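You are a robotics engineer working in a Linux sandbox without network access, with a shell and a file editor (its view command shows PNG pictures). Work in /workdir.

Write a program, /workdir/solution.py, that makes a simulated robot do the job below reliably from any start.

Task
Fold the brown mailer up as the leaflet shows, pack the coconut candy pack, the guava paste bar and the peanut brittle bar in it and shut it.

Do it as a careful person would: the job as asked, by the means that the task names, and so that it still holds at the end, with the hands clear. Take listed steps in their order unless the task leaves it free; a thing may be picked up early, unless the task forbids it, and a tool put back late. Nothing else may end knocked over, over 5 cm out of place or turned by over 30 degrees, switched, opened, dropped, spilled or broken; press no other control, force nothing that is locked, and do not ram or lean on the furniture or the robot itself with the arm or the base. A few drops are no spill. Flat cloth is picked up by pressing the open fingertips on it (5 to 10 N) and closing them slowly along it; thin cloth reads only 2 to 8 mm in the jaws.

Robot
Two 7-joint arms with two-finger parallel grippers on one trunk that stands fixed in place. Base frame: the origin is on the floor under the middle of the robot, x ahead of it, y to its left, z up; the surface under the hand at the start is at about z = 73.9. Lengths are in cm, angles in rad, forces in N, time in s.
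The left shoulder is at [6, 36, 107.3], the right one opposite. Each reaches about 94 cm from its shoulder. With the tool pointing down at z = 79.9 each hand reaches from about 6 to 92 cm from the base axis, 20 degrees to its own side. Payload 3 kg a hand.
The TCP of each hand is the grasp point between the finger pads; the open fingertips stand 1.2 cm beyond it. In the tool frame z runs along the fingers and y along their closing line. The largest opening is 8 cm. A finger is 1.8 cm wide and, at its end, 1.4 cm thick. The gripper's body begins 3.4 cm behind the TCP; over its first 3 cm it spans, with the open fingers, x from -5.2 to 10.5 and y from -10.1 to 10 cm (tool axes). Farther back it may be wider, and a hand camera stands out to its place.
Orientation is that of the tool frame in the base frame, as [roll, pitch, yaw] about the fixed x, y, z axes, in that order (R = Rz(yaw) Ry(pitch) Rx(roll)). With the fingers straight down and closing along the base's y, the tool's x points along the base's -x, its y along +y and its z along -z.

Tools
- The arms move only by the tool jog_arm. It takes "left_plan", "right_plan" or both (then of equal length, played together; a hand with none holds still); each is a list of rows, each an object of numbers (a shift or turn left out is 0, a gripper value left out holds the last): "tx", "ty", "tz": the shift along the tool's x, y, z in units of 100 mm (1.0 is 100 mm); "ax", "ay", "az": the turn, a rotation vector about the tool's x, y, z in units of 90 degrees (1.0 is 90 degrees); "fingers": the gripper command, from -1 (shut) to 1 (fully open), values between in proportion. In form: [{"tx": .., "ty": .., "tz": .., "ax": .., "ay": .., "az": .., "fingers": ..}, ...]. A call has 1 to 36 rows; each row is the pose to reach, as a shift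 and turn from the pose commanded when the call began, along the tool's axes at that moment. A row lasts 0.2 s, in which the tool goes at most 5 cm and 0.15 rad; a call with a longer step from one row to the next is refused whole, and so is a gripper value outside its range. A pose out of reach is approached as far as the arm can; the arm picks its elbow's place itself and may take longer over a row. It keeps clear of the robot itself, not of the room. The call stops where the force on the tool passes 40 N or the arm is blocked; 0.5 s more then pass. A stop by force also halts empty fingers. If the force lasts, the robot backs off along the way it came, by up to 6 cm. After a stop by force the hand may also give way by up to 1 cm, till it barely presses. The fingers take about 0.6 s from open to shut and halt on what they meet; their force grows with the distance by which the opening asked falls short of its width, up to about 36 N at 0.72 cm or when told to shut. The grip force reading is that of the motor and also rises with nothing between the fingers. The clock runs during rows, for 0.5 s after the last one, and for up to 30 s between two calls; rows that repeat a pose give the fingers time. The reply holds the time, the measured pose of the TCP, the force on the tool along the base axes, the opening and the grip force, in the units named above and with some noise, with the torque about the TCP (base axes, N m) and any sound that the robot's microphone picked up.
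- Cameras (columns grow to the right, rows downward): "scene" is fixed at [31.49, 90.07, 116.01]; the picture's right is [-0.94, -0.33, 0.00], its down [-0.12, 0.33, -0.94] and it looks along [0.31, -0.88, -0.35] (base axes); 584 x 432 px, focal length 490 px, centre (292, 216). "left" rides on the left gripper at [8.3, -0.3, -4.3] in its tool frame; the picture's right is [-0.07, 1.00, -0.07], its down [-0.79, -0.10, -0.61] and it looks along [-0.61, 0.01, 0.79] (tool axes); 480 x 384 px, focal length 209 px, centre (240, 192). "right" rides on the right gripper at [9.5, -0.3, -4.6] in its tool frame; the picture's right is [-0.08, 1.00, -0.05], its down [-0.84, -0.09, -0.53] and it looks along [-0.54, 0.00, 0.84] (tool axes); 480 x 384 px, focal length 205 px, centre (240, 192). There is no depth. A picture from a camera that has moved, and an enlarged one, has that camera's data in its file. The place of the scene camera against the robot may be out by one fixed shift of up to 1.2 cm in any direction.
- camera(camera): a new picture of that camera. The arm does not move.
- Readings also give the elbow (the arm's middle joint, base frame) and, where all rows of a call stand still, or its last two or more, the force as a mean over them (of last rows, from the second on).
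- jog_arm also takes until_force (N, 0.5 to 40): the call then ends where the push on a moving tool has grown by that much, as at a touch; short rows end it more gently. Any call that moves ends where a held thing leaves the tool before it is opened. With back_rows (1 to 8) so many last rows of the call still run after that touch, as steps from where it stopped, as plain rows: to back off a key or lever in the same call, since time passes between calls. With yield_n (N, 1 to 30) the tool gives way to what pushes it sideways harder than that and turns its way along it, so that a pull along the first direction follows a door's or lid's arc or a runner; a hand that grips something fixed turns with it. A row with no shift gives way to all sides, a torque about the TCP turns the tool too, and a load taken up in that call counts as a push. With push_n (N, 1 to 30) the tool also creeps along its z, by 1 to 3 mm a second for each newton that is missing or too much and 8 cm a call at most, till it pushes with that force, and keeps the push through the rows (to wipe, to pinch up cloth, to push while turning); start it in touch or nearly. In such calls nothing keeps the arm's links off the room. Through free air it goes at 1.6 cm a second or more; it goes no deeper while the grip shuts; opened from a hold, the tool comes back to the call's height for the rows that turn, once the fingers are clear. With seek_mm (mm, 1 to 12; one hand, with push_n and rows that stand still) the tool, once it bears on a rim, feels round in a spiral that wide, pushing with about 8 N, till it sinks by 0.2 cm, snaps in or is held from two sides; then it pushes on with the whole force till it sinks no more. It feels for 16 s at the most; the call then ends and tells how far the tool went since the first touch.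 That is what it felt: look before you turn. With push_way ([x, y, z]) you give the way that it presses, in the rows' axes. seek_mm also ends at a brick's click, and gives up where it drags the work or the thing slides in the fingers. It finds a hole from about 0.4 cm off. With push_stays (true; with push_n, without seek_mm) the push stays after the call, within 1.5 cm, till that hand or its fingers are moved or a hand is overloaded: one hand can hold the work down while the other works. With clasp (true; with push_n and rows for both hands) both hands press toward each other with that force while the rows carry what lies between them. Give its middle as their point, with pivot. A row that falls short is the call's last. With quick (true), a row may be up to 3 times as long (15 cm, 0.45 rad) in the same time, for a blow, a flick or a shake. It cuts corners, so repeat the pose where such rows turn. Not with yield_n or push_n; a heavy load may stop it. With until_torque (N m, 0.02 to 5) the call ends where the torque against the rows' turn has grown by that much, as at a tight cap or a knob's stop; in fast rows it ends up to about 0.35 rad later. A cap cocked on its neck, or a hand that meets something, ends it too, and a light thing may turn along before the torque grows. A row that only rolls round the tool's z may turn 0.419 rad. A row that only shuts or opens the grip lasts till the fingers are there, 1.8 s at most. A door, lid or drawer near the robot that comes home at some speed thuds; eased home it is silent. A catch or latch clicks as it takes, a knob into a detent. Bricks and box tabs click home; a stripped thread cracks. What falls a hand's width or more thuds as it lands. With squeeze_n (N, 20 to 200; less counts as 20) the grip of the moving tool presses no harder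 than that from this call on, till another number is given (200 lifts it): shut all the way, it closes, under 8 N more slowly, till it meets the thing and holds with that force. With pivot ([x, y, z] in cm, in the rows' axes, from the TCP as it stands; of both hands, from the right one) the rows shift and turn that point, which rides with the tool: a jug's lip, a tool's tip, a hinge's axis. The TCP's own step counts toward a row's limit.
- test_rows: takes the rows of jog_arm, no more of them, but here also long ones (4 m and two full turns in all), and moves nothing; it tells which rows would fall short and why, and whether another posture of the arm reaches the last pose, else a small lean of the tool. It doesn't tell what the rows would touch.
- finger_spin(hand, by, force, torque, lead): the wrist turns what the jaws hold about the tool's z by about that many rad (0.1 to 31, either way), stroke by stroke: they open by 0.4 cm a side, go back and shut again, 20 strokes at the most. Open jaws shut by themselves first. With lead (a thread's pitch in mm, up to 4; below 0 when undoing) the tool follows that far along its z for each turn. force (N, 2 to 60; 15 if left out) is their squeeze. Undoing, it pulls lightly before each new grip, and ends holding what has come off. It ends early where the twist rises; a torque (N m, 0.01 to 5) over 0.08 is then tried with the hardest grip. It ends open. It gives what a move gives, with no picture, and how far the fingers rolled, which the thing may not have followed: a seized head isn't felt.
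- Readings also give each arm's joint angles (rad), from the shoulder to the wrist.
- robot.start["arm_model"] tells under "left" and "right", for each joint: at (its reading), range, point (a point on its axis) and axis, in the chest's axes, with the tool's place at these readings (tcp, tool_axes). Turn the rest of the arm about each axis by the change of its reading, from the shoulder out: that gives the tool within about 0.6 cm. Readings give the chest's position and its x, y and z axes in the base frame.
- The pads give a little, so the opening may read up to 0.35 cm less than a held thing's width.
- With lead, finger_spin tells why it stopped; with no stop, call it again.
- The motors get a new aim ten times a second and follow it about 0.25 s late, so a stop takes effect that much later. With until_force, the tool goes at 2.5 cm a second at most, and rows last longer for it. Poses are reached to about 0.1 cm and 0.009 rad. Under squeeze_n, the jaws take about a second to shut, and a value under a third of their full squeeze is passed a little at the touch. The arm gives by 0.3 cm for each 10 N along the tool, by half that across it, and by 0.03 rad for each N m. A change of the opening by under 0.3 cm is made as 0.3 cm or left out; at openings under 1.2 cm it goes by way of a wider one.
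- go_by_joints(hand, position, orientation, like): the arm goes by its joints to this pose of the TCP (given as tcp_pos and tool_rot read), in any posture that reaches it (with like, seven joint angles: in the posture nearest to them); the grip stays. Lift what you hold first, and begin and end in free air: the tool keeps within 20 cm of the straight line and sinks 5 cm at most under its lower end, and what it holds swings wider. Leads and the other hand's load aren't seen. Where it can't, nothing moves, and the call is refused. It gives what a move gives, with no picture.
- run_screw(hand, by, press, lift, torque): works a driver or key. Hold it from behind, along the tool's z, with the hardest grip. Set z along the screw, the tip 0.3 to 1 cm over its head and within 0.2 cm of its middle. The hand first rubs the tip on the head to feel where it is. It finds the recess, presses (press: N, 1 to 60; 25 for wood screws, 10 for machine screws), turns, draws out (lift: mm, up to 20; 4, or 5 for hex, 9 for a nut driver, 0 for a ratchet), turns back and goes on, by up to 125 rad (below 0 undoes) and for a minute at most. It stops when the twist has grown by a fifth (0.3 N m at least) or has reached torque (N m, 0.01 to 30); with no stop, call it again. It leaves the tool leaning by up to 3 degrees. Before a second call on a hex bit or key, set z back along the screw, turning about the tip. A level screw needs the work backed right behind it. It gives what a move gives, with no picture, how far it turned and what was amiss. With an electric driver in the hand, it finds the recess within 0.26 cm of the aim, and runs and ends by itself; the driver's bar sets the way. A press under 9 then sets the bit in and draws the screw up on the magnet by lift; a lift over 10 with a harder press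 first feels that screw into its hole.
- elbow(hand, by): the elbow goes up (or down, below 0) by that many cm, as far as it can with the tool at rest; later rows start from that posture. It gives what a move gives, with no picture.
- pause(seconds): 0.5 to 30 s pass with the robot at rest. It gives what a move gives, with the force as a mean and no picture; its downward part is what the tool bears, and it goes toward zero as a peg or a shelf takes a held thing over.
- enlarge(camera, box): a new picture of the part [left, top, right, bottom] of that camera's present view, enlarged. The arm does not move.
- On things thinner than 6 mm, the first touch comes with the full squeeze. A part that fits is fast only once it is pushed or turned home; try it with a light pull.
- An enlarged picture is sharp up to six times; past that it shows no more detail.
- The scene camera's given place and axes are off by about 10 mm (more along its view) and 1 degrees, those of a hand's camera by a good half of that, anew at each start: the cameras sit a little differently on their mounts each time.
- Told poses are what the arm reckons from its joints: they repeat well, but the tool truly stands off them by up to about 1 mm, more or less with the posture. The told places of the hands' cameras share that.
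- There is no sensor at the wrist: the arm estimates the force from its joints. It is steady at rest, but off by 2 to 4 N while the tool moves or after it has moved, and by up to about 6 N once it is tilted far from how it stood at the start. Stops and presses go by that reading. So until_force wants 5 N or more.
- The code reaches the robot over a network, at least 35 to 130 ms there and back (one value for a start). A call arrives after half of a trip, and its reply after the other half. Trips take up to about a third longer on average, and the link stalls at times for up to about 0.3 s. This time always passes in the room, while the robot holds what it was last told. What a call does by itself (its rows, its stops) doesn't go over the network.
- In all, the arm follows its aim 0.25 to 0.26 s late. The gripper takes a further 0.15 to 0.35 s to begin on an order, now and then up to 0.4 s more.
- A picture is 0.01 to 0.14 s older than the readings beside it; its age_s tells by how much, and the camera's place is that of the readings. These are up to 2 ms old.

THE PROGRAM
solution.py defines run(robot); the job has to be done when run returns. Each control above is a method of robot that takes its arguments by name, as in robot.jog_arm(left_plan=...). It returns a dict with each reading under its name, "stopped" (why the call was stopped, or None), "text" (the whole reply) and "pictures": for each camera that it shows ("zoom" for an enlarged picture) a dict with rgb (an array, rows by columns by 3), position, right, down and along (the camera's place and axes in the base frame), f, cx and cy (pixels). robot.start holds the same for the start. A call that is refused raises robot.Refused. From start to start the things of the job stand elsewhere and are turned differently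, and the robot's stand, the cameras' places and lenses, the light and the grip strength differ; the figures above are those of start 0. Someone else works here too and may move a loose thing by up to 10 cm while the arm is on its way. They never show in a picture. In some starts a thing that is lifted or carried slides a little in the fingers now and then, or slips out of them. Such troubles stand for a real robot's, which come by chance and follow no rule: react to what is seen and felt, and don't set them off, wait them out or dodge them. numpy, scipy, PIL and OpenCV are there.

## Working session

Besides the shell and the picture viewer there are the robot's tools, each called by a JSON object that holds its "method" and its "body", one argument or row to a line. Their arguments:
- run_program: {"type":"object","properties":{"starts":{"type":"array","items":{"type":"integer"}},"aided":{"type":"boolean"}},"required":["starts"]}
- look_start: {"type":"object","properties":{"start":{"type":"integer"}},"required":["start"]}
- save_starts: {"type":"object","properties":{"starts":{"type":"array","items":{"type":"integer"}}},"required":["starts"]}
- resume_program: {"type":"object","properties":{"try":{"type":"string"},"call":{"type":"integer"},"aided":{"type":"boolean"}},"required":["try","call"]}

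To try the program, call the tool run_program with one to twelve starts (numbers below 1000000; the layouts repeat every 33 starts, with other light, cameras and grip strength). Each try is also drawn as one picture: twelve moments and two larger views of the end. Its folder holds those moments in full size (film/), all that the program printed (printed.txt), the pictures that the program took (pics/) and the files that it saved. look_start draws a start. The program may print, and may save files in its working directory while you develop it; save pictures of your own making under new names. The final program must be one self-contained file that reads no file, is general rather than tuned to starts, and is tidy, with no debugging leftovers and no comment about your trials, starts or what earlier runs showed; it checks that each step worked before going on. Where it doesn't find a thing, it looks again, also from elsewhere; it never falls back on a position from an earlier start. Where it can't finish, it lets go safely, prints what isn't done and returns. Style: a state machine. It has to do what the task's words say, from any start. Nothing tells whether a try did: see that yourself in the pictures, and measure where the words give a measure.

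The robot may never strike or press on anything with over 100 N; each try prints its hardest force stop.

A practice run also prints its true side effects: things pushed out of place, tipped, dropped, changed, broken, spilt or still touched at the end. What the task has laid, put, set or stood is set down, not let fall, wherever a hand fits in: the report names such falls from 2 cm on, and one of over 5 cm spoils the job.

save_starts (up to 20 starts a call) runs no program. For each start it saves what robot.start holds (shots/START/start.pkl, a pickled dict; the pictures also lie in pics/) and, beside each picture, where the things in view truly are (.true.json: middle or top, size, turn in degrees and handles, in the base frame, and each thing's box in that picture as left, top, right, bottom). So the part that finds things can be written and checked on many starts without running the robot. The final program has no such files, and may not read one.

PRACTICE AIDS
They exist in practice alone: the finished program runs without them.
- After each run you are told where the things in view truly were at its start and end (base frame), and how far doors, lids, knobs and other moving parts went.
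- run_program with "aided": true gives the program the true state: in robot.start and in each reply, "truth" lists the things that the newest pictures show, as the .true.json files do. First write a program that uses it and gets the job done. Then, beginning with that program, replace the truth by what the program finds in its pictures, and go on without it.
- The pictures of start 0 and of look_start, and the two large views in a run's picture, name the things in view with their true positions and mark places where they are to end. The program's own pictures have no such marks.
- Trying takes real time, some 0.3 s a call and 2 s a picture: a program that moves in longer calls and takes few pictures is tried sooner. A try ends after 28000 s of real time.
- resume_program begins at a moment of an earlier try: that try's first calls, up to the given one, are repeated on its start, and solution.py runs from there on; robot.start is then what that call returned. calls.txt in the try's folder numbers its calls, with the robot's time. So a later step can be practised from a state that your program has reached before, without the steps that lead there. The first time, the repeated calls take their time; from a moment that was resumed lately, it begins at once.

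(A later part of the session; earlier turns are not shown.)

```bash
cd /workdir && cat src/c_vision.py src/e_plan.py
```

```text
# ---------------------------------------------------------------- seeing

def lookup(image, pixels, outside=0):
    pixels = np.asarray(pixels, np.float32)
    return cv2.remap(image, pixels[..., 0], pixels[..., 1], cv2.INTER_LINEAR,
                     borderValue=(outside,) * 4)


class View:
    """A hand camera's picture, sorted by colour. 'tone' is the card's hue in that camera."""

    def __init__(self, picture, hand, tone=None):
        self.picture, self.hand = picture, hand
        self.place = np.array(picture["position"], float)
        self.axes = np.column_stack([picture[key] for key in ("right", "down", "along")])
        self.spread = 0.0
        colour = np.log(cv2.GaussianBlur(picture["rgb"].astype(np.float32), (0, 0), 0.8) + 4)
        self.red = colour[..., 0] - colour[..., 1]
        self.blue = colour[..., 2] - colour[..., 1]
        self.light = colour[..., 1]
        self.tone, leeway = (tone, 0.17) if tone is not None else ((0.14, -0.35), 0.28)
        red, blue = self.red - self.tone[0], self.blue - self.tone[1]
        self.open = np.float32(1 - self.cover(picture["fingers"]))
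        self.table = self.open * ((red < -0.32) & (self.light > 3.6))
        self.card = self.open * ((abs(red) < 0.26) & (abs(blue + 0.03) < leeway))

    def corrected(self, mount):
        """The view with its mount's error taken out: shift, turn and the blur of edges."""
        view = copy.copy(self)
        view.place = self.place + self.axes @ mount[:3]
        view.axes = self.axes @ Rotation.from_rotvec(mount[3:6]).as_matrix()
        view.spread = mount[6]
        return view

    def ignore_floor(self, table):
        """The floor before the table may have the card's colour."""
        rows, columns = np.indices(self.card.shape)
        rays = np.dstack([columns - self.picture["cx"], rows - self.picture["cy"],
                          np.full(rows.shape, self.picture["f"])]) @ self.axes.T
        hits = self.place + rays * (table.z - self.place[2]) / np.minimum(rays[..., 2:], -1)
        self.card = self.card * (table.depth(hits) > 0)

    def pixels(self, points):
        local = (points - self.place) @ self.axes
        centre = np.array([self.picture["cx"], self.picture["cy"]]) - 0.5
        return centre + self.picture["f"] * local[..., :2] / np.maximum(local[..., 2:], 0.5)

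    def wrapper(self, sweet):
        """Where the picture has the colour of that sweet's wrapper."""
        red, blue = self.red - self.tone[0], self.blue - self.tone[1]
        if sweet == GUAVA:
            match = (red > 0) & (red + blue > 0.25)
        elif sweet == PEANUT:
            match = (blue < -0.13) & (abs(red) < 0.3)
        else:
            match = (blue > 0.08) & (abs(red + 0.15) < 0.15) & (self.light > np.median(self.light))
        return match.astype(np.float32)

    def cover(self, shape):
        """The pixels on which the shape lies."""
        cover = np.zeros(self.red.shape, np.uint8)
        for frame, slab in shape:
            for z in (0, slab.thickness):
                corners = self.pixels(apply(frame, at_height(slab.corners, z)))
                cv2.fillPoly(cover, [np.round(corners * 8).astype(np.int32)], 1, shift=3)
        return cover

    def agreement(self, mailer):
        """By how many pixels card outweighs table where the mailer would be."""
        return float(np.sum((self.card - self.table) * self.cover(mailer_shape(mailer))))

    def bare_share(self, sweet):
        """On how much of a sweet's place the table shows."""
        (frame, _), = sweet_shape(sweet)
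        points = apply(frame, at_height(np.mgrid[-4.5:5:0.5, -1.5:2:0.5].T, SWEET_HEIGHT / 2))
        return lookup(self.table, self.pixels(points)).mean()

    def contrast(self, mailer, name):
        """How clearly the free edges of that panel show."""
        frame, (_, _, outward, slab) = panel_frames(mailer)[name], PANELS[name]
        points = apply(frame, at_height(slab.rim, CARD / 2))
        free = (slab.normals @ outward[:2] > -0.9) & (points[:, 2] > mailer["z"] + 1)
        start = self.pixels(points)
        along = self.pixels(apply(frame, at_height(slab.rim + slab.normals[:, ::-1] * [-0.25, 0.25], CARD / 2))) - start
        across = along[:, ::-1] * [1, -1] / (np.linalg.norm(along, axis=1, keepdims=True) + 1e-9)
        steps = [np.ptp(lookup(self.light, (start + shift * along)[:, None] + across[:, None] * np.c_[-2:3]), axis=1)
                 for shift in (-1, 0, 1)]
        return np.sum(np.minimum(steps, 0.25).mean(0) * free) / max(1, free.sum())

    def edges(self, shape, reach, card):
        """Pairs the shape's outline with the nearby steps from the thing to the table.

        Gives each pair's slab, point on the slab, outward direction and place in the
        picture, and how many outline points lie in the picture at all.
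        """
        parts = []
        for index, (frame, slab) in enumerate(shape):
            along = slab.normals[:, ::-1] * [-1, 1]
            low, high, ahead, beside = (
                self.pixels(apply(frame, at_height(points, z))) for points, z in (
                    (slab.rim, 0), (slab.rim, slab.thickness),
                    (slab.rim + 0.1 * along, 0), (slab.rim + 0.1 * slab.normals, 0)))
            out = (ahead - low)[:, ::-1] * [1, -1]
            out /= np.linalg.norm(out, axis=1, keepdims=True) + 1e-9
            out *= np.sign(np.sum(out * (beside - low), 1, keepdims=True))
            upper = np.sum(out * (high - low), 1, keepdims=True) > 0
            parts.append((np.full(len(out), index), np.hstack([slab.rim, upper * slab.thickness]),
                          out, np.where(upper, high, low)))
        index, points, out, start = map(np.concatenate, zip(*parts))

        def sample(image, offsets, outside=0):
            return lookup(image, start[:, None] + out[:, None] * offsets[:, None], outside)

        bare = sample(self.cover(shape) + (1 - self.open), np.array([2.0, 4.0]), 1).max(1) == 0
        offsets = np.arange(-reach, reach + 0.1, 0.25)
        step = sum(sample(self.red, offsets - d) - sample(self.red, offsets + d) for d in (1, 2))
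        inside = self.card if card else 1 - self.table
        fits = (sample(self.table, offsets + 3) > 0.5) & (sample(inside, offsets - 3) > 0.5)
        peak = (step >= np.roll(step, 1, 1)) & (step >= np.roll(step, -1, 1))
        score = step * fits * peak * (abs(offsets) < reach) * (1 - 0.4 * abs(offsets) / reach)
        keep = bare & (score.max(1) > 0.2)
        found = start + out * offsets[score.argmax(1), None]
        return (index[keep], points[keep], out[keep], found[keep]), bare.sum()


Fit = namedtuple("Fit", "state matched share")
MOUNT_DOUBT = (0.6, 0.6, 0.6, 0.012, 0.012, 0.012, 0.5)


def mount_of(state, hand):
    return np.array([state.get((hand, i), 0.0) for i in range(len(MOUNT_DOUBT))])


def fit_outline(shape_of, guess, doubt, views, reaches=(14, 9, 5, 3)):
    """Adjusts the state's entries named in 'doubt' till its outline lies on the one seen."""
    keys, scale = list(doubt), np.array(list(doubt.values()), float)
    first = np.array([guess.get(key, 0.0) for key in keys])

    def unpack(change):
        state = {**guess, **dict(zip(keys, first + change * scale))}
        cameras = [v.corrected(mount_of(state, v.hand)) if (v.hand, 0) in doubt else v for v in views]
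        return state, shape_of(state), cameras

    def misfit(change):
        _, shape, cameras = unpack(change)
        frames = np.array([frame for frame, _ in shape])
        gaps = []
        for view, (index, points, out, found) in zip(cameras, pairs):
            placed = np.einsum("nij,nj->ni", frames[index, :3, :3], points) + frames[index, :3, 3]
            gaps.append(np.sum((view.pixels(placed) - found) * out, 1) + view.spread)
        return np.concatenate(gaps)

    change, unit = np.zeros(len(keys)), np.eye(len(keys))
    for reach in reaches:
        _, shape, cameras = unpack(change)
        pairs, shown = zip(*(view.edges(shape, reach, shape_of is mailer_shape) for view in cameras))
        gaps = misfit(change)
        slope = np.column_stack([(misfit(change + 0.01 * way) - gaps) / 0.01 for way in unit])
        move = np.zeros(len(keys))
        for tolerance in (reach, reach / 2, reach / 4, reach / 4):
            weighted = slope.T / (1 + ((gaps + slope @ move) / tolerance) ** 2) ** 2
            move = -np.linalg.solve(weighted @ slope + unit, weighted @ gaps + change)
        change += move
    matched = int(np.sum(abs(misfit(change)) < 1.5))
    return Fit(unpack(change)[0], matched, matched / max(1, sum(shown)))


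FOLD_RANGE = {"front": (0, 110), "back": (0, 120), "lid": (-80, 92), "tuck": (-20, 110),
              "ear": (-60, 120), "wing": (-10, 125), "wall": (0, 91)}


def fold_angle(view, mailer, name):
    """The angle of one crease that fits the picture best."""
    def score(angle):
        state = folded(mailer, name, angle)
        return view.agreement(state) / 3000 + view.contrast(state, name) - abs(angle - mailer.get(name, 0)) / 800

    return max(range(*FOLD_RANGE[name.split()[-1]], 2), key=score)


def search_mailer(views, mailer):
    """Roughly where the mailer has got to, when it is no longer where it was."""
    for shift, turn in ((3, 12), (0.8, 3)):
        places = [{**mailer, "x": mailer["x"] + i * shift, "y": mailer["y"] + j * shift, "yaw": mailer["yaw"] + k * turn}
                  for i, j, k in itertools.product(range(-4, 5), range(-4, 5), range(-3, 4))]
        mailer = max(places, key=lambda place: sum(view.agreement(place) for view in views))
    return mailer


def sprung_back(views, mailer):
    """How the mailer rests, on its base or on its lid, after it got loose with the back wall half creased."""
    states = [{**mailer, "base": base, "back": back, "front": front}
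              for back in range(0, 76, 4) for base in {0, back} for front in range(-12, 61, 6)]
    return max(states, key=lambda state: sum(view.agreement(state) for view in views))


def in_tray(view, mailer, name):
    """Whether that sweet's wrapper shows through the tray's opening."""
    opening, pile = (view.cover([(raised(frame_of(mailer), z), Slab(rectangle(-x, x, -y, y), height))])
                     for x, y, z, height in ((8.7, 5.2, 7.8, 0), (5, 3, 2, 3)))
    inside = opening * pile > 0
    red, blue = view.red[inside] - view.tone[0], view.blue[inside] - view.tone[1]
    match = {COCONUT: (blue > 0.12) & (red < 0.15), GUAVA: (red > 0.35) | (red + blue > 0.35),
             PEANUT: blue < -0.5}[name]
    return match.mean() > 0.17


class Grid:
    """A plan of the table top, with rows along the robot's x and columns along its y."""
    CELL = 0.5
    ORIGIN = np.array([5.0, -85.0])
    POINTS = np.stack(np.meshgrid(np.arange(5, 105, CELL), np.arange(-85, 85, CELL), indexing="ij"), -1)

    @classmethod
    def cells(cls, points):
        return ((points - cls.ORIGIN) / cls.CELL)[..., ::-1]

    @classmethod
    def seen(cls, view, image, z):
        return lookup(image, view.pixels(at_height(cls.POINTS, z)))

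    @classmethod
    def drawn(cls, polygons):
        plan = np.zeros(cls.POINTS.shape[:2], np.uint8)
        for corners in polygons:
            cv2.fillPoly(plan, [np.round(cls.cells(corners) * 8).astype(np.int32)], 1, shift=3)
        return plan > 0

    @classmethod
    def away_from(cls, taken):
        return cls.CELL * cv2.distanceTransform((~taken).astype(np.uint8), cv2.DIST_L2, 5)

    @classmethod
    def least(cls, plan, points):
        return float(lookup(plan, cls.cells(points[None, :, :2])).min())

    @classmethod
    def search(cls, layers, yaws, radius):
        """The best place and turn for (plan, pattern) layers, the patterns drawn round PIVOT."""
        size = 2 * round(radius / cls.CELL) + 1
        centre = cls.cells(np.array([PIVOT["x"], PIVOT["y"]]))
        best = (-np.inf, None)
        for yaw in yaws:
            warp = cv2.getRotationMatrix2D(tuple(centre), yaw, 1)
            warp[:, 2] += size // 2 - centre
            score = sum(cv2.filter2D(np.float32(plan), -1,
                                     cv2.warpAffine(np.float32(pattern / pattern.sum()), warp, (size, size)),
                                     borderType=cv2.BORDER_CONSTANT) for plan, pattern in layers)
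            if score.max() > best[0]:
                x, y = cls.POINTS[np.unravel_index(score.argmax(), score.shape)]
                best = (score.max(), {"x": x, "y": y, "yaw": float(yaw)})
        return best


PIVOT = {"x": 55.0, "y": 0.0, "z": 0.0, "yaw": 0.0}


def bare_table(views, z):
    return np.max([Grid.seen(view, view.table, z) for view in views], 0) > 0.5


def find_blank(views, z):
    """Roughly where the flat blank lies."""
    card = sum(Grid.seen(view, view.card, z) for view in views)
    table = sum(Grid.seen(view, view.table, z) for view in views)
    votes = (card - table) / np.maximum(card + table, 1)
    blank = Grid.drawn(footprint(mailer_shape(PIVOT)))
    around = ~blank & (Grid.away_from(blank) < 3)
    score, place = Grid.search([(votes, blank), (-votes, around)], range(-180, 180, 3), 36)
    if score < 0.9:
        raise Trouble("the flat mailer is not to be seen")
    return {**place, "z": z}


def card_tone(views, mailer):
    """The card's hue as these views of one camera show it."""
    points = apply(frame_of(mailer), at_height(np.mgrid[-8:8.5, -12:30].T, CARD))
    hues = np.concatenate([
        lookup(np.dstack([view.red, view.blue]), view.pixels(points))[lookup(view.card, view.pixels(points)) > 0.9]
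        for view in views])
    if len(hues) < 50:
        raise Trouble("a hand camera does not see the mailer")
    return np.median(hues, 0)


def find_sweets(views, mailer, names, near=None):
    """The states of those of the named sweets that the views show."""
    z = mailer["z"] + SWEET_HEIGHT / 2
    clear = bare_table(views, z) | Grid.drawn(footprint(mailer_shape(mailer)))
    unhidden = [view.open * (1 - view.cover(mailer_shape(mailer))) for view in views]
    shown = np.maximum(sum(Grid.seen(view, part, z) for view, part in zip(views, unhidden)), 1)
    allowed = ~clear
    if near is not None:
        allowed &= np.linalg.norm(Grid.POINTS - [near["x"], near["y"]], axis=-1) < 20
    size = {"z": mailer["z"], "length": 10.3, "width": 5.0}
    body = Grid.drawn(footprint(sweet_shape({**PIVOT, "length": 9.3, "width": 4.2})))
    around = abs(Grid.away_from(body) - 1.9) < 0.6
    found = {}
    for name in sorted(names, key=lambda name: name == COCONUT):
        colour = sum(Grid.seen(view, view.wrapper(name) * part, z) for view, part in zip(views, unhidden)) / shown
        score, place = Grid.search([(np.minimum(colour, 0.6) * allowed - clear, body), (clear, around)],
                                   range(0, 180, 6), 9)
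        if score < 1.05:
            continue
        fit = fit_outline(sweet_shape, {**size, **place}, SWEET_DOUBT, views)
        if fit.matched > 20 and 8.5 < fit.state["length"] < 13 and 3.7 < fit.state["width"] < 6.6:
            found[name] = fit.state
            allowed &= Grid.away_from(Grid.drawn(footprint(sweet_shape(fit.state)))) > 1
    return found


SWEET_DOUBT = {"x": 2, "y": 2, "yaw": 15, "length": 1, "width": 0.6}


def find_table_edge(views, z):
    """The table's near edge as the line x = slope * y + offset."""
    top = cv2.morphologyEx(bare_table(views, z).astype(np.uint8), cv2.MORPH_OPEN, np.ones((7, 7)))
    columns = np.flatnonzero(top.any(0))
    points = Grid.POINTS[top.argmax(0)[columns], columns] - [Grid.CELL / 2, 0]
    on_line = np.zeros(len(points), bool)
    for a, b in itertools.combinations(points[::6], 2):
        slope = (b[0] - a[0]) / (b[1] - a[1])
        close = abs(points[:, 0] - a[0] - slope * (points[:, 1] - a[1])) < 0.6
        if abs(slope) < 0.8 and close.sum() > on_line.sum():
            on_line = close
    if on_line.sum() < 60:
        raise Trouble("the table's edge is not to be seen")
    return np.polyfit(points[on_line, 1], points[on_line, 0], 1)


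# ---------------------------------------------------------------- planning

WALL = 7.45
FRONT_CREASE, BACK_CREASE = -5.65, 5.65
GRIP_X = 7.5
OVERHANG = 2.9
CORNER_PAIRS = [dict(zip(hands, np.multiply([(-14.75, -5.8), opposite], [sign, 1])))
                for opposite in ((14.75, 5.8), (8.6, 23.4)) for sign in (-1, 1) for hands in (HANDS, HANDS[::-1])]
BLANK_RIM = at_height(np.concatenate([panel.slab.rim[::3] for panel in PANELS.values()]), 0)


def zone(half):
    return Slab(half + [(-x, y) for x, y in half[::-1]], spacing=2)


LOW_ZONE = zone([(15, -13), (36, -7), (36, 2), (29, 14), (17, 22), (17, 31)])
BLANK_ZONE = zone([(40, -8), (40, 12), (12, 26), (8, 32)])
TRAY_ZONE = zone([(45, -8), (45, 18), (25, 22), (12, 24)])


class Table:
    """The table's near edge, its outline and the room between the tall things on it."""

    def __init__(self, views, mailer, sweets):
        self.z = mailer["z"]
        self.slope, self.offset = find_table_edge(views, self.z)
        things = [mailer_shape(mailer), *map(sweet_shape, sweets.values())]
        flat = bare_table(views, self.z) | (Grid.away_from(Grid.drawn(footprint(sum(things, [])))) < 1.5)
        flat &= self.depth(Grid.POINTS) > 0
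        flat = cv2.morphologyEx(flat.astype(np.uint8), cv2.MORPH_CLOSE, np.ones((5, 5))) > 0
        self.inside = Grid.away_from(~flat)
        tall = ~flat & (self.depth(Grid.POINTS) > 22)
        self.room = Grid.away_from(tall) - Grid.away_from(~tall)

    def depth(self, points):
        """How far points lie behind the near edge."""
        return (points[..., 0] - self.slope * points[..., 1] - self.offset) / np.hypot(1, self.slope)

    def crowding(self, points, wanted):
        return max(0, wanted - Grid.least(self.room, points))

    def work_place(self, needed):
        """Where both arms reach well and a zone round the mailer is free."""
        def cost(place):
            frame = frame_of(place)
            feet = self.depth(apply(frame, [(-10, -6, 0), (10, -6, 0), (-24, 2, 0), (24, 2, 0)]))
            strain = sum(max(0, reach_of(hand, apply(frame, [2 * sign, 25, 0])) - 76)
                         + max(0, 28 - reach_of(hand, apply(frame, [15 * sign, -8, 0]))) for hand, sign in SIDE.items())
            return (0.5 * abs(place["x"] - 46) + 0.3 * abs(place["y"] + 2) + 0.3 * abs(place["yaw"] + 90)
                    + 10 * strain + 15 * max(0, 1.5 - feet.min())
                    + 6 * self.crowding(apply(frame, at_height(needed.rim, 0)), 2))

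        return min(({"x": x, "y": y, "z": self.z, "yaw": yaw} for x in range(38, 54)
                    for y in range(-24, 13, 2) for yaw in range(-102, -77, 4)), key=cost)

    def edge_place(self, work):
        """Where the front wall juts over the edge so that a finger gets under it, and whose finger."""
        options = []
        for hand, y, yaw in itertools.product(HANDS, range(-26, 27, 2), range(-106, -73, 4)):
            point = np.array([self.slope * y + self.offset, y, self.z])
            frame = pose(point, rot(Z, yaw)) @ pose([-GRIP_X * SIDE[hand], WALL - FRONT_CREASE - OVERHANG, 0])
            feet = self.depth(apply(frame, [(-10, -6, 0), (10, -6, 0)]))
            own_side = max(-SIDE[hand] * y, GRIP_X - SIDE[hand] * work["y"])
            cost = (0.3 * np.hypot(frame[0, 3] - work["x"], frame[1, 3] - work["y"]) + 0.2 * abs(yaw - work["yaw"])
                    + 4 * max(0, 2.5 - feet.min()) + 4 * max(0, 37 - reach_of(hand, point)) + 2 * max(0, own_side - 9)
                    + 6 * self.crowding(apply(frame, BLANK_RIM), 2.5))
            options.append((cost, hand, {"x": frame[0, 3], "y": frame[1, 3], "z": self.z, "yaw": yaw}))
        return min(options, key=lambda option: option[0])[1:]

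    def slide_path(self, start, goal):
        """Places of the blank from start to goal that keep it on the table and off other things."""
        def cost(path):
            frames = [frame_of(place) for place in path]
            rims = [apply(frame, BLANK_RIM) for frame in frames]
            strains = [min(overreach(frame, pair) for pair in CORNER_PAIRS) for frame in frames]
            return (len(path) + 5 * sum(self.crowding(rim, 2.5) ** 2 for rim in rims)
                    + sum(max(0, strain + 3) ** 2 for strain in strains)
                    + 0.1 * sum(max(0, -4 - self.depth(rim).min()) for rim in rims)
                    + 5 * sum(max(0, 8 - self.depth(apply(frame, 4.4 * Y))) for frame in frames))

        paths = [places_between(start, goal)]
        middle = places_between(start, goal, 2)[1]
        for x, y in itertools.product(range(-12, 13, 6), range(-18, 19, 6)):
            via = {"x": middle["x"] + x, "y": middle["y"] + y}
            for stops in ([{**middle, **via}], [{**start, **via}, {**goal, **via}]):
                stops = [start, *stops, goal]
                paths.append([start] + [p for a, b in zip(stops, stops[1:]) for p in places_between(a, b)[1:]])
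        return min(paths, key=cost)

    def stroke(self, path):
        """The pair of inner corners by which two fingertips take the blank farthest along a path.

        Gives the number of places reached and, for each hand, its corner and its yaw.
        """
        options = []
        for pair in CORNER_PAIRS:
            frames = list(itertools.takewhile(lambda frame: overreach(frame, pair) < 0, map(frame_of, path)))
            counts, eases, yaws = zip(*(max((*self.rate_grip(hand, frames, corner, yaw), yaw) for yaw in (0, 90, 180, 270))
                                        for hand, corner in pair.items()))
            lopsided = np.linalg.norm(sum(pair.values()))
            options.append((min(counts), sum(eases) - lopsided, dict(zip(pair, zip(pair.values(), yaws)))))
        count, _, grips = max(options, key=lambda option: option[:2])
        return count, grips

    def rate_grip(self, hand, frames, corner, yaw):
        """For how many places a fingertip can stay in its corner, and how easily."""
        strains, grip = [], corner_tool(corner, yaw, 0, 0)
        for frame in frames:
            tool = frame @ grip
            twist, crowding = abs(twist_of(hand, tool)), self.crowding(apply(tool, HAND_OUTLINE), 4)
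            if twist > 145 or crowding > 4:
                break
            strains.append(twist / 30 + crowding + SIDE[hand] * (tool[1, 3] - frame[1, 3]) / 4)
        return len(strains), -max(strains, default=0)

    def sweet_grip(self, hand, sweet, others, shift=0.0):
        """The frame in which to take a sweet (x toward the camera), and the room for the fingers."""
        away = Grid.away_from(Grid.drawn(footprint(sum(map(sweet_shape, others), []))))
        options = []
        for flip in (0, 180):
            frame = frame_of(sweet) @ pose([0, 0, 0], rot(Z, flip)) @ pose([shift, 0, 0])
            tool = frame @ tool_at([0, 0, 0], facing(90))
            fingers = min(1.0, Grid.least(away, apply(frame, at_height(rectangle(-1, 1, -5.7, 5.7), 0))))
            twist = abs(twist_of(hand, tool))
            cost = twist / 90 + 50 * (twist > 150) + self.crowding(apply(tool, HAND_OUTLINE), 3) - 3 * fingers
            options.append((cost, frame, fingers))
        return min(options, key=lambda option: option[0])[1:]

    def parking_place(self, hand, sweet, others, needed):
        """The nearest free spot for a sweet outside the room that is needed."""
        away = Grid.away_from(Grid.drawn(footprint(sum(map(sweet_shape, others), []))))
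        reach = reach_of(hand, Grid.POINTS)
        margins = [Grid.away_from(needed) - 8, self.inside - 7, away - 10, (self.room - 13) / 2,
                   reach - NEAR_REACH - 6, FAR_REACH - 6 - reach]
        way = np.linalg.norm(Grid.POINTS - [sweet["x"], sweet["y"]], axis=-1)
        score = np.minimum(np.min(margins, 0), 0) - 0.02 * way
        return Grid.POINTS[np.unravel_index(score.argmax(), score.shape)]


def places_between(a, b, count=None):
    change = {"x": b["x"] - a["x"], "y": b["y"] - a["y"], "yaw": wrapped(b["yaw"] - a["yaw"])}
    count = count or 1 + int(np.hypot(np.hypot(change["x"], change["y"]) / 2, change["yaw"] / 5))
    return [{**a, **{key: a[key] + change[key] * i / count for key in change}} for i in range(count + 1)]


def corner_tool(corner, yaw, gap, z):
    """Shut fingertips in an inner corner of the flat blank."""
    half = (FINGER_HALF_WIDTH, FINGER_THICKNESS) if yaw % 180 else (FINGER_THICKNESS, FINGER_HALF_WIDTH)
    return tool_at([*corner + np.sign(corner) * np.add(half, 0.15 + gap), z], facing(yaw))


def overreach(frame, pair):
    """By how much fingertips in these corners are too near, too far or across each other."""
    tips = {hand: apply(frame, [*corner + 1.3 * np.sign(corner), 0]) for hand, corner in pair.items()}
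    reaches = [reach_of(hand, tip) for hand, tip in tips.items()]
    return max(NEAR_REACH - min(reaches), max(reaches) - FAR_REACH, 3 + (tips["right"][1] - tips["left"][1]) / 2)
```

```bash
cd /workdir && sed -n 312,330p src/f_job.py; cat dev/hooks.py; cat dev/build.py; cat dev/odd.sh; cat dev/ed.py; ls runs 2>/dev/null | tail -12; ls
```

```text
        if name == COCONUT:
            self.arms.set_jaws(hand, *np.linspace(width, width - 2.1, 4))
        else:
            self.arms.set_jaws(hand, 0, squeeze_n=20)
        if not self.arms.carries(hand):
            raise Trouble(f"the {name} is not between the fingers")
        self.arms.held[hand], self.last_grip = name, grip
        self.arms.go(hand, [raised(grip, 2.5), off_shoulder(hand, raised(grip, 3.5))], step=1)

    def make_room(self, hand, tool):
        """Draws the tray aside if the hand would meet it at that pose. Tells whether it had to."""
        away = Grid.away_from(Grid.drawn([apply(tool, HAND_OUTLINE)[:, :2]]))
        for shift in range(0, 19, 3):
            place = {**self.mailer, "y": self.mailer["y"] + shift * SIDE[hand]}
            if away[Grid.drawn(footprint(mailer_shape(place)))].min() > (2 if shift else 0.5):
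                break
        if shift:
            self.arms.go(hand, self.arms.route(hand, self.aside(hand)))
            self.pinch_rim(OTHER[hand])


# ======== DEV HOOKS
import pickle, builtins, sys, traceback, base64, zlib, time
np.set_printoptions(precision=2,suppress=True,linewidth=220)
_log=open('log.txt','w');_det=open('detail.txt','w')
def LOG(*a): builtins.print(*a,file=_log,flush=True);builtins.print(*a,file=_det,flush=True)
def print(*a): builtins.print(*a);':' not in a[0][:16] and LOG('PRINT',*a)
def _tru(r): return {t['name'].replace('brown mailer ',''):t for t in r.get('truth') or []}
_REF={'front wall':(0,-5.65),'back wall':(0,5.65),'left outer wall':(-9.82,0),'right outer wall':(9.82,0)}
_FLAT={'left inner wall':(-18.02,0),'right inner wall':(18.02,0),'left wall top':(-17.33,0),'right wall top':(17.33,0),'lid':(0,13.15)}
def _fitbox(T):
    m=T['brown mailer'];a=[(0,0)];b=[m['centre'][:2]]
    for n,p in {**_REF,**_FLAT}.items():
        if n in T and (n in _REF or abs(T[n]['pivot'][2]-m['centre'][2])<.25): a.append(p);b.append(T[n]['pivot'][:2])
    a=np.array(a,float);b=np.array(b);A0=a-a.mean(0);B0=b-b.mean(0)
    t=np.degrees(np.arctan2((A0[:,0]*B0[:,1]-A0[:,1]*B0[:,0]).sum(),(A0*B0).sum())) if len(a)>2 else m['yaw']
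    t=m['yaw']+np.clip(wrapped(t-m['yaw']),-.5,.5);c=b.mean(0)-rot(Z,t)[:2,:2]@a.mean(0)
    return dict(x=c[0],y=c[1],z=m['centre'][2]-.15,yaw=t)
def _ab(n): return ''.join(w[0] for w in n.split()).upper() if n!='lid' else 'lid'
def _err(J,T,m=None):
    m=m or J.mailer
    if 'brown mailer' not in T or not m: return ''
    t=_fitbox(T);D=np.linalg.inv(frame_of(m))@frame_of(t)
    return f"[{D[0,3]:.2f} {D[1,3]:.2f} {D[2,3]:.1f} {wrapped(t['yaw']-m['yaw']):.1f}{' t%d'%T['brown mailer']['tilt'] if T['brown mailer']['tilt'] else ''}]"
def _skeleton(model,r,h):
    m=model[h];q=np.array(r[h+'_joint angles'])-m['at'];T=np.eye(4);P=[]
    for i in range(7):
        P.append(apply(T,m['point'][i]));a=np.array(m['axis'][i]);T=T@hinge(np.array(m['point'][i]),a/np.linalg.norm(a),np.degrees(q[i]))
    tcp=apply(T,m['tcp']);P.append(tcp+(P[-1]-tcp)*1.0)
    z=(tcp-P[6])/np.linalg.norm(tcp-P[6]);P=[P[0],P[2],P[3],P[4],tcp-20.7*z,tcp-7*z]
    return np.array(P)+r['chest position']
def _gap(model,r):
    S=[np.concatenate([np.linspace(a,b,12) for a,b in zip(P,P[1:])]) for P in (_skeleton(model,r,h) for h in HANDS)]
    D=np.linalg.norm(S[0][:,None]-S[1],axis=-1);i,j=np.unravel_index(D.argmin(),D.shape);return D.min(),f'{i/12:.1f}/{j/12:.1f}'
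_MODEL={'left': {'at': [0.35151, -0.10856, 0.08831, 2.22128, 0.01065, 1.02887, 0.43389], 'axis': [[0.0, 0.0, -1.0], [0.3442, 0.9389, 0.0], [0.1018, -0.0373, -0.9941], [0.4251, 0.9051, 0.0096], [-0.7774, 0.3597, 0.516], [0.4202, 0.9075, 0.0004], [0.0001, -0.0004, 1.0]], 'point': [[6.0, 36.0, 0.0], [6.0, 36.0, 0.0], [2.78, 37.18, 31.41], [10.2, 33.68, 32.3], [43.88, 18.0, 19.56], [43.88, 18.0, 19.56], [51.86, 14.31, 8.85]], 'tcp': [51.86, 14.31, -1.15]}, 'right': {'at': [0.03072, -0.18117, 0.00419, 2.43299, 0.0007, 0.88977, 0.03403], 'axis': [[0.0, 0.0, 1.0], [-0.0307, 0.9995, 0.0], [-0.18, -0.0055, 0.9836], [-0.0348, 0.9994, -0.0008], [0.7764, 0.0266, -0.6297], [-0.0343, 0.9994, -0.0002], [-0.0002, -0.0002, -1.0]], 'point': [[6.0, -36.0, 0.0], [6.0, -36.0, 0.0], [0.31, -36.17, 31.08], [8.42, -35.89, 32.57], [43.43, -34.68, 14.8], [43.43, -34.68, 14.8], [52.22, -34.38, 4.1]], 'tcp': [52.22, -34.39, -5.9]}}
class _Spy:
    def __init__(s,robot,n=0): s._r=robot;s.n=n;s.J=None;s.T={};s.seen={};s.seen2={};s.start=robot.start;s.Refused=robot.Refused;s.t=0;s.fm={};s.rd=open('readings.pkl','wb')
    def changes(s,seen,th=1.2):
        ch=[]
        for n,t in sorted(s.T.items()):
            if 'now' in t and abs(t['now']-seen.get(n,0))>th: ch.append(f"{_ab(n)}={t['now']:.0f}");seen[n]=t['now']
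            if n in SWEETS and seen is s.seen2 and np.abs(np.subtract([*t['centre'],t.get('tilt',0)/10],seen.get(n,0))).max()>.25: ch.append(f"{n[:3]}={t['centre']}t{t.get('tilt','')}".replace(' ',''));seen[n]=[*t['centre'],t.get('tilt',0)/10]
        return ' '.join(ch)
    def __getattr__(s,name):
        def call(**k):
            f=sys._getframe(1)
            while isinstance(f.f_locals.get('self'),Arms): f=f.f_back
            s.n+=1
            r=getattr(s._r,name)(**k);s.T=_tru(r);s.t=r.get('t',s.t);J=s.J
            if J is None or 'left_tcp_pos' not in r: return r
            B=frame_of(J.mailer) if J.mailer else np.eye(4);I=np.linalg.inv(B);o=[]
            for h in HANDS:
                T=pose(r[h+'_tcp_pos'],Rotation.from_euler('xyz',r[h+'_tool_rot']).as_matrix());F=B[:3,:3].T@r[h+'_ft_force']
                if np.linalg.norm(F)>max(14,s.fm.get(f.f_code.co_name,0)): s.fm[f.f_code.co_name]=round(np.linalg.norm(F))
                o.append(f"{h[0].upper()}{apply(I@T,TIP*Z).round(1)}F{F.round().astype(int)}w{r[h+'_width']}" if h+'_plan' in k else f"{h[0]}F{F.round().astype(int)}")
            g=_gap(_MODEL,r);o.append(f"g{g[0]:.0f}@{g[1]} q3:{r['left_joint angles'][2]:.1f},{r['right_joint angles'][2]:.1f}");pickle.dump((s.n,f.f_code.co_name,{k:v for k,v in r.items() if k.startswith(('left_','right_','chest p'))},J.mailer),s.rd);s.rd.flush()
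            if g[0]<s.fm.get('gap',(17,))[0]: s.fm['gap']=(round(float(g[0]),1),s.n)
            ex={k:v for k,v in r.items() if k not in('text','truth','pictures','t','stops so far') and v and not k.startswith(('left_','right_','chest','stopped in')) and 'joints allow' not in k}
            builtins.print(s.n,f.f_code.co_name,*o,s.changes(s.seen2),_err(J,s.T),file=_det,flush=True)
            if ex: LOG('   !',s.n,f.f_code.co_name,str(ex)[:200])
            return r
        return call
def run(robot):
    S=_Spy(robot,_RESUME[0] if _RESUME else 0)
    if 'left_tcp_pos' not in S.start: S.start=S.pause(seconds=.5)
    J=S.J=Job(S);shots=open('shots.pkl','wb')
    if _RESUME:
        d=pickle.loads(zlib.decompress(base64.b85decode(_RESUME[1])));J.arms.aim=d.pop('aim');J.arms.held=d.pop('held');first=d.pop('state');tb=d.pop('table');J.__dict__.update(d)
        if tb: J.table=Table.__new__(Table);J.table.__dict__.update({k:v.astype('f') if isinstance(v,np.ndarray) else v for k,v in tb.items()})
    def wrap_state(name):
        fn=getattr(J,name)
        def state():
            LOG(f"{name} #{S.n} t{S.t:.0f}",S.changes(S.seen),_err(J,S.T),S.fm or '');S.fm={}
            d={k:v for k,v in J.__dict__.items() if k not in('robot','arms','survey_views','table','last_look','pending') and not callable(v)}
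            d.update(pending=J.pending and J.pending.__name__,held=J.arms.held,aim=J.arms.aim,state=name,table=J.table and {k:(np.clip(v,-30,30)*4).round().astype('f2')/4 if isinstance(v,np.ndarray) else v for k,v in J.table.__dict__.items()})
            pickle.dump(d,open(f'state{S.n}.pkl','wb'))
            if name==_STOP: return None
            try: return fn()
            except (Trouble,robot.Refused):
                tb=traceback.extract_tb(sys.exc_info()[2]);LOG('   TROUBLE',S.n,'>'.join(t.name for t in tb[1:5]),str(sys.exc_info()[1])[:250],S.changes(S.seen));raise
        state.__name__=name;state.__doc__=fn.__doc__;setattr(J,name,state)
    for name in _STATES: wrap_state(name)
    if J.pending: J.pending=getattr(J,J.pending)
    if _RESUME and first!='survey':
        sv=J.survey
        def once(): J.survey=sv;return getattr(J,first)
        once.__name__='survey';J.survey=once
    view=J.view
    def view2(hand):
        v=view(hand);pickle.dump(dict(n=S.n,hand=hand,picture={**v.picture,'fingers':[(f,__import__('types').SimpleNamespace(**vars(s))) for f,s in v.picture['fingers']]},tone=v.tone,mount=J.mounts[hand],mailer=dict(J.mailer),sweets=copy.deepcopy(J.sweets),truth=S.T,fn=[f.name for f in traceback.extract_stack()[-6:-1]],tools={h:J.arms.measured(h) for h in HANDS},widths={h:J.arms.opening(h) for h in HANDS}),shots);shots.flush();return v
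    J.view=view2
    bs=View.bare_share
    def bs2(v,s): r=bs(v,s);r>.005 and LOG('BARE',S.n,round(float(r),3));return r
    View.bare_share=bs2
    global fit_outline
    fo=fit_outline
    def fit2(shape,guess,doubt,views,*a,**k):
        f=fo(shape,guess,doubt,views,*a,**k)
        if shape is mailer_shape and (S.n!=S.__dict__.get('lastfit') or f.share<.45):
            S.lastfit=S.n
            h=views[0].hand;g=distance(J.arms.aim[h],J.arms.measured(h))
            LOG(f'   fit#{S.n}{h[0]} {f.matched} {f.share:.2f}',_err(J,S.T,guess),'->',_err(J,S.T,f.state) or np.array([f.state[k]-guess[k] for k in ('x','y','yaw')]),*[f"{k[0]+' '+k.split(' ',1)[1] if ' ' in k else k}={f.state[k]:.0f}" for k in doubt if k in PANELS],'|',S.changes(S.seen),f'off{g[0]:.2f},{g[1]:.3f}' if g[0]>.08 or g[1]>.004 else '')
        return f
    fit_outline=fit2
    t0=time.time()
    try: J.run()
    except Exception: LOG(''.join(traceback.format_exc().splitlines(True)[-7:])[:700])
    if J.work: LOG('work',*[np.array([p[k] for k in('x','y','yaw')]) for p in (J.work,J.edge)],J.first)
    LOG(f'END #{S.n} t{S.t:.0f} real{time.time()-t0:.0f}',S.changes(S.seen),S.fm or '')
# usage: build.py [final] [stop=STATE] [resume=RUN:CALL]
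import sys,glob,re,zlib,base64
a=dict((x.split('=')+[1])[:2] for x in sys.argv[1:])
src=''.join(open(f).read() for f in sorted(glob.glob('/workdir/src/?_*.py')))
if 'final' not in a:
    job=src[src.index('class Job'):]
    names=[n for n in re.findall(r'    def (\w+)\(self\):',job) if re.search(r'self\.'+n+r'\b(?!\()',job)]
    res=None
    if 'resume' in a:
        r,n=a['resume'].split(':');import pickle;d=pickle.load(open(f'/workdir/runs/{r}/state{n}.pkl','rb'));exec(open('/workdir/tmp/patch.py').read() if 'patch' in a else '');res=(int(n),base64.b85encode(zlib.compress(pickle.dumps(d))))
    src+=open('/workdir/dev/hooks.py').read()+f'\n_STATES={names!r}\n_STOP={a.get("stop")!r}\n_RESUME={res!r}\n'
    if 'extra' in a: src+=open(a['extra']).read()
compile(src,'s','exec');open('/workdir/solution.py','w').write(src)
#!/bin/bash
# usage: odd.sh PREFIX -> only the unusual lines of those runs
for d in /workdir/runs/$1*/; do echo "== $(basename $d) $(grep -E '^(work|END)' $d/log.txt | cut -c1-60 | tr '\n' ' ' | sed 's/  */ /g')"
grep -E '^ +(!|TROUBLE)|Error|BARE' $d/log.txt | grep -v "'heard': 'click[, clik]*'}" | grep -v "roll_wall.*left the tool" | grep -v "look.*'row 1'}" | sed 's/ hand out of reach, approached as far as the arm can//; s/; the commanded pose is now the measured one//; s/ (the readings are from after the stop)//; s/ (1 is at the shoulder)//' | cut -c1-170
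done
def sub(f,*pairs):
    p=f'/workdir/src/{f}.py' if '/' not in f else f;s=open(p).read()
    for a,b in zip(pairs[::2],pairs[1::2]):
        assert s.count(a)==1,(s.count(a),a)
        s=s.replace(a,b)
    open(p,'w').write(s)
def func(f,name,new):
    import ast
    p=f'/workdir/src/{f}.py';s=open(p).read();L=s.split('\n');t=ast.parse(s)
    c=[n for top in t.body for n in ([top]+(top.body if isinstance(top,ast.ClassDef) else [])) if getattr(n,'name','')==name];assert len(c)==1,(name,len(c))
    n=c[0];a=min([n.lineno]+[d.lineno for d in n.decorator_list])
    L[a-1:n.end_lineno+(0 if new else 1)]=new.strip('\n').split('\n') if new else [];open(p,'w').write('\n'.join(L))
115_start80
115_start96
116_start96
117_start80
118_start67
118_start77
118_start80
118_start84
118_start85
118_start89
118_start93
118_start96
dev
pics
runs
shots
solution.py
src
start0
tmp
```

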